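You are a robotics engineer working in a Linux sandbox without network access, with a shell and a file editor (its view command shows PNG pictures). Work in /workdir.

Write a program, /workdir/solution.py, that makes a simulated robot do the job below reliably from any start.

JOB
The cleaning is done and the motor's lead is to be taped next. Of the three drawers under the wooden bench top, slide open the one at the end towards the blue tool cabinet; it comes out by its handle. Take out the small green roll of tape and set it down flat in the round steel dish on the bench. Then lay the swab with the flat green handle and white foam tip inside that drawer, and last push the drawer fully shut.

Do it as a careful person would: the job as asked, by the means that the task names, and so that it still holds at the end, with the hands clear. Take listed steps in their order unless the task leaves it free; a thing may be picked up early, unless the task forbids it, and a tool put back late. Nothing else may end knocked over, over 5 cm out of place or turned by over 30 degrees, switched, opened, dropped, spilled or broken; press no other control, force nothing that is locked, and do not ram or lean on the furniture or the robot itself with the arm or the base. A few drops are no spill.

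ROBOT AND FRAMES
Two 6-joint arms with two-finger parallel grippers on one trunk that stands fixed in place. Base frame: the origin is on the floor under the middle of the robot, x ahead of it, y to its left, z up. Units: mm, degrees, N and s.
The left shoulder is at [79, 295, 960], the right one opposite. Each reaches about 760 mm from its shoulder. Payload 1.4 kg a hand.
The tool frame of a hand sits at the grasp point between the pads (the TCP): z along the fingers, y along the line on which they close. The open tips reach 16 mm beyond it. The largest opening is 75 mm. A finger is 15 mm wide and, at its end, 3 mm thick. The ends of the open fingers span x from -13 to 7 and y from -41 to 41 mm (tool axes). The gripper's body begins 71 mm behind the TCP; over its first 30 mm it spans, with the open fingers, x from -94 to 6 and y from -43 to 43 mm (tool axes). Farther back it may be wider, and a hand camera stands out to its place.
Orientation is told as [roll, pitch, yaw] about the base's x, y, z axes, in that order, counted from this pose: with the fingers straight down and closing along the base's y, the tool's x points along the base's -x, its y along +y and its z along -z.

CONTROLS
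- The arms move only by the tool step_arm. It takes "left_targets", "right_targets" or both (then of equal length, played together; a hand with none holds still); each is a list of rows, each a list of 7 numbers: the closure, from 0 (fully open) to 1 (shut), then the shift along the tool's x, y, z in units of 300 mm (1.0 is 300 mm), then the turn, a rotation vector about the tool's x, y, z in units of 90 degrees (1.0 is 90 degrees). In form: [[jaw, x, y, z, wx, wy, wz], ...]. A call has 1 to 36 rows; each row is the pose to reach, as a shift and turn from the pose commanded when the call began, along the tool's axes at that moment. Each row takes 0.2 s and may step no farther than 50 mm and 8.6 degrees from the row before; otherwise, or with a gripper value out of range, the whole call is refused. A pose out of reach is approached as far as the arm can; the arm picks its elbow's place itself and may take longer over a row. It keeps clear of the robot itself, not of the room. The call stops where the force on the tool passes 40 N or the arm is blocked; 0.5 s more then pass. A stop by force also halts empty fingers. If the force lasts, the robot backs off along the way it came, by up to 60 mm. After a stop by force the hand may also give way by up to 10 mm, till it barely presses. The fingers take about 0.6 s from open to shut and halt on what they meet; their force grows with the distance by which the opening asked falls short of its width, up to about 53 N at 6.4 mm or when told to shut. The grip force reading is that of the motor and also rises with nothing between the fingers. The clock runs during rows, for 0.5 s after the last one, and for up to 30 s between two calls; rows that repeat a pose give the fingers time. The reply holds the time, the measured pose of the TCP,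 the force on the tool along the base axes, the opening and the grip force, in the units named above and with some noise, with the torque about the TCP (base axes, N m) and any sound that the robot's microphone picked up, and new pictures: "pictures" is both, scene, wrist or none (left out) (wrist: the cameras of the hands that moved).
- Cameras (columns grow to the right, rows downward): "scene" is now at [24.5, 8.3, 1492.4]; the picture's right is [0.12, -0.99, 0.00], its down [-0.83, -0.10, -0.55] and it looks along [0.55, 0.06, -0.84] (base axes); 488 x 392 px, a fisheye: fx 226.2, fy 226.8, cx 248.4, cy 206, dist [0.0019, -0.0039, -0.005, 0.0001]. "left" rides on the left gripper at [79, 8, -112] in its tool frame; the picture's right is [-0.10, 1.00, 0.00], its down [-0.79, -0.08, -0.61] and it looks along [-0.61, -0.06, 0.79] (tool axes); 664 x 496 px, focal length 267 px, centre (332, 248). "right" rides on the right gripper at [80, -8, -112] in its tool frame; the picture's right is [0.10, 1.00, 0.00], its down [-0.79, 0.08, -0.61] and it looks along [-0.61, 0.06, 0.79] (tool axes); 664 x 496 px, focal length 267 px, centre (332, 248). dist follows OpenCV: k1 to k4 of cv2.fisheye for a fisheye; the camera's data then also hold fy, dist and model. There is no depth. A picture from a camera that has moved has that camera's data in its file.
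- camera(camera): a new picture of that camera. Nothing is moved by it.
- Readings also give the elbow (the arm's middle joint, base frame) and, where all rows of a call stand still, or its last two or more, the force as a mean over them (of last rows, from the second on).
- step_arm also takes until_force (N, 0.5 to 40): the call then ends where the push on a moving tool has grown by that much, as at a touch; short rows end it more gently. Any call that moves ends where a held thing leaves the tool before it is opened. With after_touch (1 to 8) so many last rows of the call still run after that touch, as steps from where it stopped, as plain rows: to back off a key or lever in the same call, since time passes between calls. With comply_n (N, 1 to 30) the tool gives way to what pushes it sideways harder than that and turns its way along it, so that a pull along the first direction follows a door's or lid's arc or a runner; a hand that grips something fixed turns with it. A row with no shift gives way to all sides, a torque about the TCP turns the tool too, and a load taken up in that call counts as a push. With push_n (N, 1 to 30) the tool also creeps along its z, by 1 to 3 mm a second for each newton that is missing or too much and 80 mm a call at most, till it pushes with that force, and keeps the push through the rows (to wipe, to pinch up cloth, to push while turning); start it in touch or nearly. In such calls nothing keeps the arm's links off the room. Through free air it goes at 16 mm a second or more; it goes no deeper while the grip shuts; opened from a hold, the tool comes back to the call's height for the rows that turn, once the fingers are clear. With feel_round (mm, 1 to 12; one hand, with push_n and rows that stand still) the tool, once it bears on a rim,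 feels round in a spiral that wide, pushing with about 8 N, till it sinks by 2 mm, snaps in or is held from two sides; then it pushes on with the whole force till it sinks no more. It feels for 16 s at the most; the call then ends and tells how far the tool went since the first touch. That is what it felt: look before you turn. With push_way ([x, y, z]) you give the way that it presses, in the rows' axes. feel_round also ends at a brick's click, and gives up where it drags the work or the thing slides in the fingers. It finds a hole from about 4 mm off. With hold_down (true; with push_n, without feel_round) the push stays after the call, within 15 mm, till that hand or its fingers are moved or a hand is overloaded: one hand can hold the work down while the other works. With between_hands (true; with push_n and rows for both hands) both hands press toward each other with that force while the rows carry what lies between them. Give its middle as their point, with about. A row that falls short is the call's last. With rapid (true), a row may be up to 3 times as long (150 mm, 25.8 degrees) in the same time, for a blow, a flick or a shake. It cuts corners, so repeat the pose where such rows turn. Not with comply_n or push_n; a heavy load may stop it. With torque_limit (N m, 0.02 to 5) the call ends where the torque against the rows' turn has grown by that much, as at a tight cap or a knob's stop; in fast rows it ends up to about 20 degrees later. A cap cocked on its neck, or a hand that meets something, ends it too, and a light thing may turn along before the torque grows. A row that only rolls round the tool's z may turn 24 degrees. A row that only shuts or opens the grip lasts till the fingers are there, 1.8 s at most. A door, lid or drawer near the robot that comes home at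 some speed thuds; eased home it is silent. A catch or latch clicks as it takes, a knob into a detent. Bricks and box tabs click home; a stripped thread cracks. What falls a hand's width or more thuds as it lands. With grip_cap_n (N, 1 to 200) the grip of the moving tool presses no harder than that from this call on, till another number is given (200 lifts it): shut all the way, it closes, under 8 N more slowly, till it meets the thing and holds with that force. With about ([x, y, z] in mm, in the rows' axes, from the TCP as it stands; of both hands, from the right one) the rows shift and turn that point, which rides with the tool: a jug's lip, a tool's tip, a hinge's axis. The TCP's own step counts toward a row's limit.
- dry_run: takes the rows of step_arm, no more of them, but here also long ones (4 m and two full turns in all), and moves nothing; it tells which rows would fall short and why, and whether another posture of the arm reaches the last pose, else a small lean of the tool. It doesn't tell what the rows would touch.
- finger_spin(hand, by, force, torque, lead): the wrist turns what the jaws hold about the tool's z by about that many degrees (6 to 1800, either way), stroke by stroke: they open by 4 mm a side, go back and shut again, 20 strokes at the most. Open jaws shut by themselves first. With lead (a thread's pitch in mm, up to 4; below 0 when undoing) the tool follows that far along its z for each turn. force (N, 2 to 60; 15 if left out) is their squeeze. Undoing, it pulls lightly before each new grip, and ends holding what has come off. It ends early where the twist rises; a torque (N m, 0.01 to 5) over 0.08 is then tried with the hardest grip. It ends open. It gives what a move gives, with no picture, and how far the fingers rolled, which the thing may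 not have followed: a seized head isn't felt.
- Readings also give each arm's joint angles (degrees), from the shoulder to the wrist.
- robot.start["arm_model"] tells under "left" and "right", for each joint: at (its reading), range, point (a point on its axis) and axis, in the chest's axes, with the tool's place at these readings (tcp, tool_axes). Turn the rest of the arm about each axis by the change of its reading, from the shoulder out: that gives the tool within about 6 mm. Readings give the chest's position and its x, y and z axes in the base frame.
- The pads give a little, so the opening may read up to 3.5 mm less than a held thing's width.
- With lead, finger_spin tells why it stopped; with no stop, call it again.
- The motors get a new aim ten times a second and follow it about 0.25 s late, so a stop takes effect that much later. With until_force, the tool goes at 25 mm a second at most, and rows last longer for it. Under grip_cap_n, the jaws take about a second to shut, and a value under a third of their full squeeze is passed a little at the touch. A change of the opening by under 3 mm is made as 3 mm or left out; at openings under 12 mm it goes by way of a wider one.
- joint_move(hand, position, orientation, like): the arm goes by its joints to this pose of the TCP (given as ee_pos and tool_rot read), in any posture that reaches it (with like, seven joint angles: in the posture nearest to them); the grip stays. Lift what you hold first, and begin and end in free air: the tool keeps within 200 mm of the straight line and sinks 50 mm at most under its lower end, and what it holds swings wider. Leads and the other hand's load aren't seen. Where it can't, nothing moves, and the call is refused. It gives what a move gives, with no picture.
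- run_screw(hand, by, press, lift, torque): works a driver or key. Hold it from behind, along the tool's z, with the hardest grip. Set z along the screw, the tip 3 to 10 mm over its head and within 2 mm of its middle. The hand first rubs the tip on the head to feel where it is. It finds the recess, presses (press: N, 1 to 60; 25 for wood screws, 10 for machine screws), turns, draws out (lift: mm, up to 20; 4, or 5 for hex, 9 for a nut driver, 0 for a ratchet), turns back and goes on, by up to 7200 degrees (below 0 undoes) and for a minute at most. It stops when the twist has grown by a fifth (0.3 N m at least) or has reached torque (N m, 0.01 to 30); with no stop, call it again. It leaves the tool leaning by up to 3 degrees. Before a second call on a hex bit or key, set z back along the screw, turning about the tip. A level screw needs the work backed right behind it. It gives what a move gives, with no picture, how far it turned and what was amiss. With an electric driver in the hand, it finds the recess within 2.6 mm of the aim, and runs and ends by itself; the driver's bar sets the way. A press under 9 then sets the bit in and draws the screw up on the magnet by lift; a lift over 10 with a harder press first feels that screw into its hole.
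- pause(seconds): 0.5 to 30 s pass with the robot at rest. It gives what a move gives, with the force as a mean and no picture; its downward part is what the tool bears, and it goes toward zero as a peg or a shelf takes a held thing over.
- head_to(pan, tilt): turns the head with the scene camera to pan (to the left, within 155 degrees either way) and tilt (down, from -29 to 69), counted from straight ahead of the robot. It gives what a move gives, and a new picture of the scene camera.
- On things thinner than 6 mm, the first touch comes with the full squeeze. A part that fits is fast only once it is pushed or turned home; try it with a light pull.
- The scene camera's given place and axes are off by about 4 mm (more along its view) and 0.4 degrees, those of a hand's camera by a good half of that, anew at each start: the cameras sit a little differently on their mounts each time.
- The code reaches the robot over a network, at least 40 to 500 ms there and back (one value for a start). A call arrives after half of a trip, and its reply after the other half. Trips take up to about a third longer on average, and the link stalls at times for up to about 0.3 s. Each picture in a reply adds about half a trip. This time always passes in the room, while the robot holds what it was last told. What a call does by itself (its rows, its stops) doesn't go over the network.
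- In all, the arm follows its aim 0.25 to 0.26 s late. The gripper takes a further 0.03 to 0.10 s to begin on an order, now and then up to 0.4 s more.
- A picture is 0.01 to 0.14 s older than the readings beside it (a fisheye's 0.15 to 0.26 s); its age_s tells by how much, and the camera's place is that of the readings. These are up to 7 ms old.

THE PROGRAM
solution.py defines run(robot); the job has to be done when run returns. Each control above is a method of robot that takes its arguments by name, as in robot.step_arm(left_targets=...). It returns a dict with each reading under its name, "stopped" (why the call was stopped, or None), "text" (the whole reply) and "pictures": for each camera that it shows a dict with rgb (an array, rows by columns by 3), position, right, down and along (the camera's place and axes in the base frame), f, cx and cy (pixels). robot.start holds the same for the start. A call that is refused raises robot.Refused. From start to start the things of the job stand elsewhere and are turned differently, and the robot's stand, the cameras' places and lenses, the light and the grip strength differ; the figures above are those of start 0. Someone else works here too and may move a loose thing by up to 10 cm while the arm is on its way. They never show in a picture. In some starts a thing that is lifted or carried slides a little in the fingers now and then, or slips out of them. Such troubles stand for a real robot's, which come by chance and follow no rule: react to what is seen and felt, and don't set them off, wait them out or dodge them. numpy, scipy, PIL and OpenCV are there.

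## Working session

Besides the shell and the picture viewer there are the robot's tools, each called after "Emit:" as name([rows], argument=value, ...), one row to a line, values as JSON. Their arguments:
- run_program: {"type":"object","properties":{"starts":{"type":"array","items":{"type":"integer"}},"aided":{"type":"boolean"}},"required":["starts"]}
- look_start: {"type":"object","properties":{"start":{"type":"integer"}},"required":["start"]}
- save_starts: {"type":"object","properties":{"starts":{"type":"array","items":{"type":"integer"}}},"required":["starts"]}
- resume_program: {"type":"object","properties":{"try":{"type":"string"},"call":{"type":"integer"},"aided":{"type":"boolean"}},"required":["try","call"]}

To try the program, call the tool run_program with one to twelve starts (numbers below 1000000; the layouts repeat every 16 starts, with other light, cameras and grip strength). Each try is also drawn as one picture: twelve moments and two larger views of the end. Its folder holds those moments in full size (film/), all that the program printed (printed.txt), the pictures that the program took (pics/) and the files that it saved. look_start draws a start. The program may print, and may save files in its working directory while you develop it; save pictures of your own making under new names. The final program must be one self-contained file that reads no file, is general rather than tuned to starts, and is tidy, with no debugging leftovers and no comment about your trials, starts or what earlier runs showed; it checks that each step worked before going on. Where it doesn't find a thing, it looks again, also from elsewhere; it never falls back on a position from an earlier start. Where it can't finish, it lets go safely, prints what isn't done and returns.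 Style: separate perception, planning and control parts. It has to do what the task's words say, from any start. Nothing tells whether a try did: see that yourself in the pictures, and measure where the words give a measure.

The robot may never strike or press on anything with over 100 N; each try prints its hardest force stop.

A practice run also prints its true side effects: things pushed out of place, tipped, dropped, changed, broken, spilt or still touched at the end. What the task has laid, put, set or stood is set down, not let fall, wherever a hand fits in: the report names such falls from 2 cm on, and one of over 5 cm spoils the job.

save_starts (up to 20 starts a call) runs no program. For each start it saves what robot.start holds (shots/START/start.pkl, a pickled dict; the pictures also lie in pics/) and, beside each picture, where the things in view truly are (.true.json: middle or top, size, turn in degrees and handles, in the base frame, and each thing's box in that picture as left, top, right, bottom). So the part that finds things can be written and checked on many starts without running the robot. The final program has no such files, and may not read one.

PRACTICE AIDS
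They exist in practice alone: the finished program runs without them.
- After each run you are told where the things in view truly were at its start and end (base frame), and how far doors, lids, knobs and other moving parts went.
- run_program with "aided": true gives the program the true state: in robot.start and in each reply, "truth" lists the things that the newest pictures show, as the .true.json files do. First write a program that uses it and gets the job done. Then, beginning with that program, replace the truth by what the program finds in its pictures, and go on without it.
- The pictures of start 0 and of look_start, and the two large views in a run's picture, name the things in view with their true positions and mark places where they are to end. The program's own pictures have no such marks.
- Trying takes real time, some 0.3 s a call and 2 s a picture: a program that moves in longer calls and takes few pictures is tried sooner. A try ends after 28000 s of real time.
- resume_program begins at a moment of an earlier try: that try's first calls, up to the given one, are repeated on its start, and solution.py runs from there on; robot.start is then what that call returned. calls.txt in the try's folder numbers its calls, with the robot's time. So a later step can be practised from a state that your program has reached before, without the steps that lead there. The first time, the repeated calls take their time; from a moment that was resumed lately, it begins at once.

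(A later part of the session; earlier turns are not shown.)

View /workdir/v_swab.png

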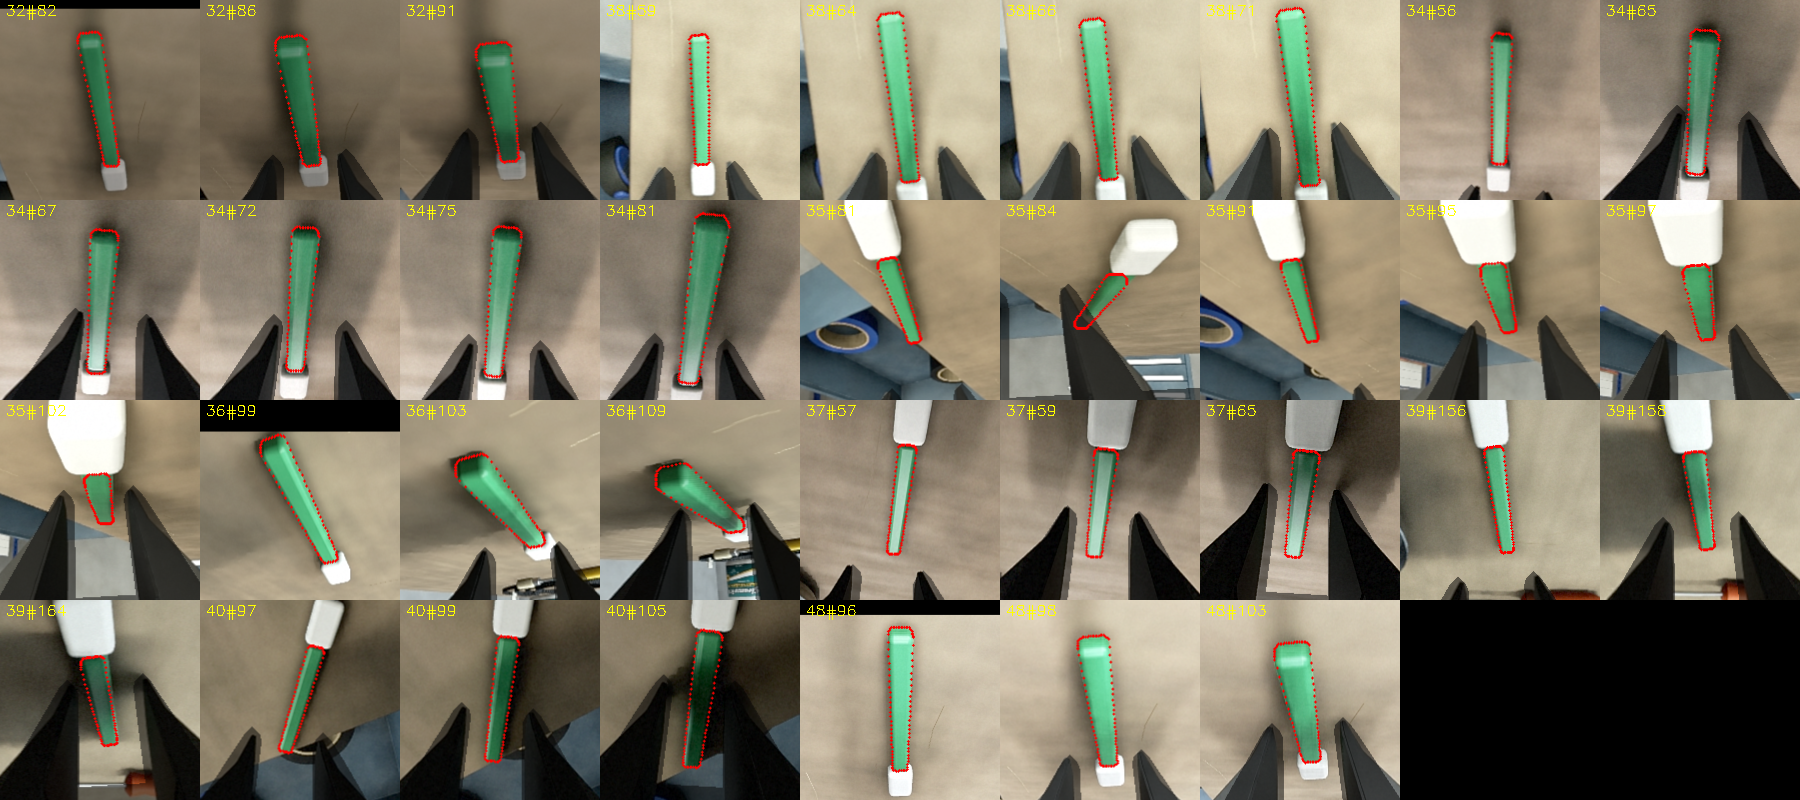

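```bash
cd /workdir && ls -la . src dev && wc -l src/*.py && cat src/10_base.py
```

```text
.:
total 16956
drwxr-xr-x  8 agent agent    4096 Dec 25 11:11 .
drwxr-xr-x 22 root  root     4096 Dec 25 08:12 ..
drwxr-xr-x  2 agent agent    4096 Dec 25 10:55 dev
-rw-r--r--  1 agent agent 2182341 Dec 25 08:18 m0.png
-rw-r--r--  1 agent agent 2223587 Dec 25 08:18 m1.png
drwxr-xr-x  2 agent agent    4096 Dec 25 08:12 pics
drwxr-xr-x 35 agent agent    4096 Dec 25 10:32 runs
drwxr-xr-x 18 agent agent    4096 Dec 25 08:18 shots
-rw-r--r--  1 agent agent  100590 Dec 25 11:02 solution.py
drwxr-xr-x  2 agent agent    4096 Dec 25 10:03 src
drwxr-xr-x  3 agent agent    4096 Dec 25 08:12 start0
-rw-r--r--  1 agent agent 1673565 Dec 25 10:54 v.png
-rw-r--r--  1 agent agent  532994 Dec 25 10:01 v2.png
-rw-r--r--  1 agent agent 3294796 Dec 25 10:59 v_dish.png
-rw-r--r--  1 agent agent 1751271 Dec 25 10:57 v_handle.png
-rw-r--r--  1 agent agent 1901178 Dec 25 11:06 v_swab.png
-rw-r--r--  1 agent agent 3651202 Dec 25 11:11 v_tape.png

dev:
total 568
drwxr-xr-x 2 agent agent   4096 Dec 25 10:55 .
drwxr-xr-x 8 agent agent   4096 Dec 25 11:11 ..
-rw-r--r-- 1 agent agent   1712 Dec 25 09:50 a.txt
-rw-r--r-- 1 agent agent   2053 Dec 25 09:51 b.txt
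-rw-r--r-- 1 agent agent 320490 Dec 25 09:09 bf.pkl
-rwxr-xr-x 1 agent agent    183 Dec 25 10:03 build.sh
-rw-r--r-- 1 agent agent   2103 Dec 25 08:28 cam.py
-rw-r--r-- 1 agent agent   1108 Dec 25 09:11 data.py
-rw-r--r-- 1 agent agent    751 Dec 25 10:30 harness.py
-rw-r--r-- 1 agent agent   2398 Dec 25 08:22 ik.py
-rw-r--r-- 1 agent agent   1694 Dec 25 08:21 kin.py
-rw-r--r-- 1 agent agent    481 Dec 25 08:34 layouts.py
-rw-r--r-- 1 agent agent    265 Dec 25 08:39 logs.py
-rw-r--r-- 1 agent agent    683 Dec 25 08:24 mont.py
-rw-r--r-- 1 agent agent   5684 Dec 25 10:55 newfit.py
-rw-r--r-- 1 agent agent   1720 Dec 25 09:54 p1.py
-rw-r--r-- 1 agent agent   1917 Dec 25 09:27 p2.py
-rw-r--r-- 1 agent agent   1324 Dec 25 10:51 p3.py
-rw-r--r-- 1 agent agent   1255 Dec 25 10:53 p4.py
-rw-r--r-- 1 agent agent   1312 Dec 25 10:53 p5.py
-rw-r--r-- 1 agent agent   2300 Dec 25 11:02 p6.py
-rwxr-xr-x 1 agent agent    422 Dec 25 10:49 show.sh
-rw-r--r-- 1 agent agent   2936 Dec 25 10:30 sim.py
-rw-r--r-- 1 agent agent  97780 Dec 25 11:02 sol.py
-rw-r--r-- 1 agent agent   2114 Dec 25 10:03 spy.py
-rw-r--r-- 1 agent agent   2753 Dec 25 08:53 survey.py
-rw-r--r-- 1 agent agent    482 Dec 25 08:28 t1.py
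-rw-r--r-- 1 agent agent    808 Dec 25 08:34 t2.py
-rw-r--r-- 1 agent agent    814 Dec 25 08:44 t3.py
-rw-r--r-- 1 agent agent    976 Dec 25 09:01 t4.py
-rw-r--r-- 1 agent agent   1326 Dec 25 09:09 t5.py
-rw-r--r-- 1 agent agent   1436 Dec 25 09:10 t6.py
-rw-r--r-- 1 agent agent    898 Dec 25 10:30 t7.py
-rw-r--r-- 1 agent agent    329 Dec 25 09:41 t8.py
-rw-r--r-- 1 agent agent    837 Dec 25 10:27 t9.py
-rw-r--r-- 1 agent agent    850 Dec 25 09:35 uv.pkl
-rw-r--r-- 1 agent agent   1783 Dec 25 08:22 x0.py
-rw-r--r-- 1 agent agent   1694 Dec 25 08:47 x1.py
-rw-r--r-- 1 agent agent   1950 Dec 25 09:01 x2.py
-rw-r--r-- 1 agent agent    822 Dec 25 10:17 x3.py

src:
total 112
drwxr-xr-x 2 agent agent  4096 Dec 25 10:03 .
drwxr-xr-x 8 agent agent  4096 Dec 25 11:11 ..
-rw-r--r-- 1 agent agent 11417 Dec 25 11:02 10_base.py
-rw-r--r-- 1 agent agent 31237 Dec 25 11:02 20_perception.py
-rw-r--r-- 1 agent agent 30397 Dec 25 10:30 30_plan.py
-rw-r--r-- 1 agent agent  6963 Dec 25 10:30 50_control.py
-rw-r--r-- 1 agent agent 17711 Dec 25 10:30 60_job.py
  288 src/10_base.py
  636 src/20_perception.py
  595 src/30_plan.py
  153 src/50_control.py
  375 src/60_job.py
 2047 total
"""Open the bench drawer nearest the blue cabinet, put its green tape in the steel dish,
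lay the green swab in the drawer and shut it.

Parts: geometry, robot model, perception, planning, control and the job itself.
Lengths are in mm and angles in degrees, in the robot's base frame unless noted.
"""
from copy import copy
from dataclasses import dataclass, replace
from functools import cached_property
from itertools import product
from typing import Callable

import cv2
import numpy as np
from scipy import ndimage, optimize
from scipy.spatial.transform import Rotation

# ======================================================================================
# The furniture and the things of the job
# ======================================================================================
# Bench frame: the origin lies under the middle of the shut drawer's handle, u runs along
# the bench's front to the right of someone facing it, and v runs into the bench.

BENCH_TOP, BENCH_UNDERSIDE = 800.0, 760.0
BENCH_LENGTH, BENCH_DEPTH = 1400.0, 700.0
BENCH_EDGE = 20.0            # v of the top's front edge
BENCH_CLEAR_DEPTH = 440.0    # v beyond which tall equipment stands
DRAWER_PITCH = 421.0         # from one drawer's middle to the next
DRAWER_FRONT, DRAWER_PANEL = 38.0, 16.0
DRAWER_HALF, DRAWER_INNER_HALF = 208.0, 196.0
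DRAWER_BOTTOM, DRAWER_FLOOR, DRAWER_RIM = 625.0, 667.5, 756.0
BENCH_CLUTTER_HEIGHT, DRAWER_CLUTTER_HEIGHT, ROLL_HEIGHT = 32.0, 62.0, 28.0
HANDLE_Z, HANDLE_HALF, HANDLE_RADIUS = 705.0, 66.0, 5.0
LABEL_Z, LABEL_HALF, FRONT_LOW = 735.0, (40.0, 9.0), 655.0

TAPE_RADIUS, TAPE_CORE, TAPE_HEIGHT = 31.0, 20.0, 19.0
DISH_RADIUS, DISH_FLOOR_RADIUS, DISH_HEIGHT, DISH_FLOOR = 55.0, 49.0, 27.0, 2.0
SWAB_HALF, SWAB_NECK = 62.5, 34.5      # from its middle to its ends and to its foam tip
SWAB_WIDTH, SWAB_HEIGHT = 12.0, 8.0    # of its handle

SIDES = ("left", "right")
UP = np.array([0.0, 0.0, 1.0])


class Setback(Exception):
    """A step did not work out."""


# ======================================================================================
# Geometry
# ======================================================================================

def unit(vector):
    vector = np.asarray(vector, float)
    return vector / np.linalg.norm(vector, axis=-1, keepdims=True)


def turn(axis, angle):
    """Rotation matrices about the x, y or z axis; angle may be an array."""
    angle = np.radians(np.asarray(angle, float))
    i = "xyz".index(axis)
    j, k = (i + 1) % 3, (i + 2) % 3
    matrix = np.zeros(angle.shape + (3, 3))
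    matrix[..., i, i] = 1
    matrix[..., j, j] = matrix[..., k, k] = np.cos(angle)
    matrix[..., k, j] = np.sin(angle)
    matrix[..., j, k] = -np.sin(angle)
    return matrix


def direction(heading):
    """The level unit vector with this heading."""
    return turn("z", heading)[..., 0]


def heading_of(vector):
    return np.degrees(np.arctan2(vector[..., 1], vector[..., 0]))


def wrap(angle, period=360.0):
    return (angle + period / 2) % period - period / 2


def rotation_vector(matrix):
    return Rotation.from_matrix(matrix).as_rotvec(degrees=True)


def rotation_matrix(vector):
    return Rotation.from_rotvec(vector, degrees=True).as_matrix()


FINGERS_DOWN = np.diag([-1.0, 1.0, -1.0])


def tool_axes(heading, tilt):
    """Fingers that close on a level line and lean from straight down towards the heading."""
    return turn("z", heading) @ turn("y", -np.asarray(tilt, float)) @ FINGERS_DOWN


@dataclass(frozen=True)
class Pose:
    position: np.ndarray
    axes: np.ndarray

    def shifted(self, shift):
        return Pose(self.position + shift, self.axes)

    def place(self, points):
        """Points of this frame in the base frame."""
        return self.position + np.asarray(points, float) @ self.axes.T

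    def relative_to(self, frame):
        return Pose((self.position - frame.position) @ frame.axes, frame.axes.T @ self.axes)

    def backed(self, distance):
        return self.shifted(-distance * self.axes[:, 2])

    def towards(self, other, fractions):
        """Positions and axes on the straight way to another pose."""
        fractions = np.asarray(fractions, float)[:, None]
        spin = rotation_vector(self.axes.T @ other.axes)
        return (self.position + fractions * (other.position - self.position),
                self.axes @ rotation_matrix(fractions * spin))

    def gap(self, other):
        """Distance and angle to another pose."""
        return (np.linalg.norm(other.position - self.position),
                np.linalg.norm(rotation_vector(self.axes.T @ other.axes)))


@dataclass(frozen=True)
class Bench:
    """Where the bench stands, told by the drawer of the job."""
    origin: np.ndarray
    heading: float      # of v
    end: int = 1        # the drawer is at the right (1) or the left (-1) end

    @property
    def axes(self):
        return turn("z", self.heading - 90.0)

    @property
    def inward(self):
        return direction(self.heading)

    @property
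    def span(self):
        """u of the top's left and right ends."""
        middle = -self.end * DRAWER_PITCH
        return middle - BENCH_LENGTH / 2, middle + BENCH_LENGTH / 2

    def to_base(self, points):
        return np.asarray(points, float) @ self.axes.T + self.origin

    def to_bench(self, points):
        return (np.asarray(points, float) - self.origin) @ self.axes

    def handle(self, opened):
        return self.to_base([0.0, -opened, HANDLE_Z])


# ======================================================================================
# Robot model
# ======================================================================================
# A posture is [azimuth, shoulder, elbow, wrist pitch, wrist yaw, roll], with the same
# senses for both arms.

SHOULDER = {"left": np.array([60.0, 300.0, 960.0]), "right": np.array([60.0, -300.0, 960.0])}
SHOULDER_OFFSET, UPPER_ARM, ELBOW_OFFSET, FOREARM, WRIST_LINK = 20.0, 264.0, 60.0, 245.0, 74.0
WRIST_TO_TCP = np.array([44.0, 0.0, 166.3])
POSTURE_MIN = np.array([-146.0, -86.0, 2.0, -86.0, -86.0, -116.0])
POSTURE_MAX = np.array([146.0, 116.0, 173.0, 86.0, 86.0, 116.0])
FULL_OPENING, FINGERTIP = 75.0, 16.0
CAMERA_AT, CAMERA_AXIS = np.array([79.0, 0.0, -112.0]), np.array([-0.61, 0.0, 0.79])
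PLATE = (np.array([-90.0, -445.0, 782.0]), np.array([176.0, 445.0, 872.0]))
MAST_AT, MAST_RADIUS, STAND_RADIUS = np.array([-30.0, 0.0]), 45.0, 70.0


def arm_frames(side, postures):
    """Joint centres, TCP and tool axes for postures (N, 6)."""
    azimuth, shoulder, elbow, pitch, yaw, roll = np.atleast_2d(postures).T
    radial = direction(azimuth)

    def along(angle):
        angle = np.radians(angle)[:, None]
        return np.sin(angle) * radial + np.cos(angle) * UP

    lean = shoulder + elbow + pitch
    joints = {"shoulder": SHOULDER[side] + SHOULDER_OFFSET * radial}
    joints["elbow"] = joints["shoulder"] + UPPER_ARM * along(shoulder)
    joints["crook"] = joints["elbow"] + ELBOW_OFFSET * along(shoulder + elbow - 90)
    joints["pitch"] = joints["crook"] + FOREARM * along(shoulder + elbow)
    joints["wrist"] = joints["pitch"] + WRIST_LINK * along(lean)
    joints["motor"] = joints["wrist"] + 55.0 * along(lean - 90)
    axes = turn("z", azimuth) @ turn("y", lean) @ turn("x", -yaw) @ turn("z", roll)
    return joints, joints["wrist"] + axes @ WRIST_TO_TCP, axes


def pose_at(side, posture):
    _, positions, axes = arm_frames(side, posture)
    return Pose(positions[0], axes[0])


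def solve_postures(side, positions, axes):
    """Postures for TCP poses, and the room left to the limits (below 0: out of reach)."""
    positions = np.atleast_2d(positions)
    axes = np.broadcast_to(axes, (len(positions), 3, 3))
    wrist = positions - axes @ WRIST_TO_TCP - SHOULDER[side]
    azimuth = heading_of(wrist)
    local = turn("z", -azimuth) @ axes
    yaw = np.degrees(np.arcsin(np.clip(local[:, 1, 2], -1, 1)))
    lean = np.degrees(np.arctan2(local[:, 0, 2], local[:, 2, 2]))
    rest = turn("x", yaw) @ turn("y", -lean) @ local
    roll = heading_of(rest[:, :, 0])
    out = (np.hypot(wrist[:, 0], wrist[:, 1]) - SHOULDER_OFFSET
           - WRIST_LINK * np.sin(np.radians(lean)))
    up = wrist[:, 2] - WRIST_LINK * np.cos(np.radians(lean))
    span, lower = np.hypot(out, up), np.hypot(FOREARM, ELBOW_OFFSET)
    bend = np.arccos(np.clip((span**2 - UPPER_ARM**2 - lower**2) / (2 * UPPER_ARM * lower), -1, 1))
    shoulder = np.degrees(np.arctan2(out, up)
                          - np.arctan2(lower * np.sin(bend), UPPER_ARM + lower * np.cos(bend)))
    elbow = np.degrees(bend + np.arctan2(ELBOW_OFFSET, FOREARM))
    postures = np.stack([azimuth, shoulder, elbow, wrap(lean - shoulder - elbow), yaw, roll], 1)
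    to_limits = np.minimum(postures - POSTURE_MIN, POSTURE_MAX - postures).min(1)
    return postures, np.minimum(2.0 * to_limits, UPPER_ARM + lower - span)


def posture_for(side, pose):
    return solve_postures(side, pose.position, pose.axes)[0][0]


def room_at(side, pose):
    return solve_postures(side, pose.position, pose.axes)[1][0]


def bounded(postures):
    """Within the joints' ranges, and with the elbow not quite straight."""
    return np.clip(postures, np.maximum(POSTURE_MIN - 1, [-180, -180, 21, -180, -180, -180]), POSTURE_MAX + 1)


def finger_balls(opening):
    """Balls (x, y, z, radius) in the tool frame along the edges of both fingers."""
    balls = []
    for rise in (2, 7, 13, 19, 26, 34, 44, 58, 74):
        thickness = 3.0 + 0.28 * rise
        radius = 1.5 + 0.04 * rise
        front, back = 6.0 - radius, -5.0 - 0.9 * rise + radius
        outline = ((front, radius), (front, thickness - radius), (back, radius),
                   ((front + back) / 2, 0.7 * thickness - radius))
        balls += [(x, sign * (opening / 2 + y), FINGERTIP - rise, radius)
                  for x, y in outline for sign in (-1, 1)]
    return np.array(balls)


def hand_balls(side):
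    """Balls in the tool frame for the gripper's body and its camera."""
    camera_y = 8.0 if side == "left" else -8.0
    balls = [(x, y, -86.0, 18.0) for x in (-78, -44, -10) for y in (-32, 0, 32)]
    balls += [(-44.0, 0.0, z, 34.0) for z in (-112, -138)]
    balls += [(x, camera_y, -122.0, 11.0) for x in (5, 25, 45, 62)]
    balls += [(80.0, camera_y, -114.0, 17.0)]
    return np.array(balls)


def arm_balls(joints):
    """Centres (N, M, 3) and radii of balls along the links; the upper arm comes first."""
    links = (("shoulder", "elbow", 6, 38.0), ("crook", "pitch", 7, 34.0),
             ("pitch", "motor", 2, 40.0), ("wrist", "motor", 2, 34.0))
    centres, radii = [], []
    for start, end, count, radius in links:
        share = np.linspace(0, 1, count)[:, None]
        centres.append(joints[start][:, None] * (1 - share) + joints[end][:, None] * share)
        radii += [radius] * count
    return np.concatenate(centres, 1), np.array(radii)


def place_balls(balls, positions, axes):
    return positions[:, None] + balls[:, :3] @ np.swapaxes(axes, 1, 2), balls[:, 3]


def body_balls(side, posture, opening=FULL_OPENING):
    """All balls of one arm in one posture."""
    joints, position, axes = arm_frames(side, posture)
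    links, link_radii = arm_balls(joints)
    tool = np.vstack([hand_balls(side), finger_balls(opening)])
    hand, hand_radii = place_balls(tool, position, axes)
    return np.vstack([links[0], hand[0]]), np.concatenate([link_radii, hand_radii])
```

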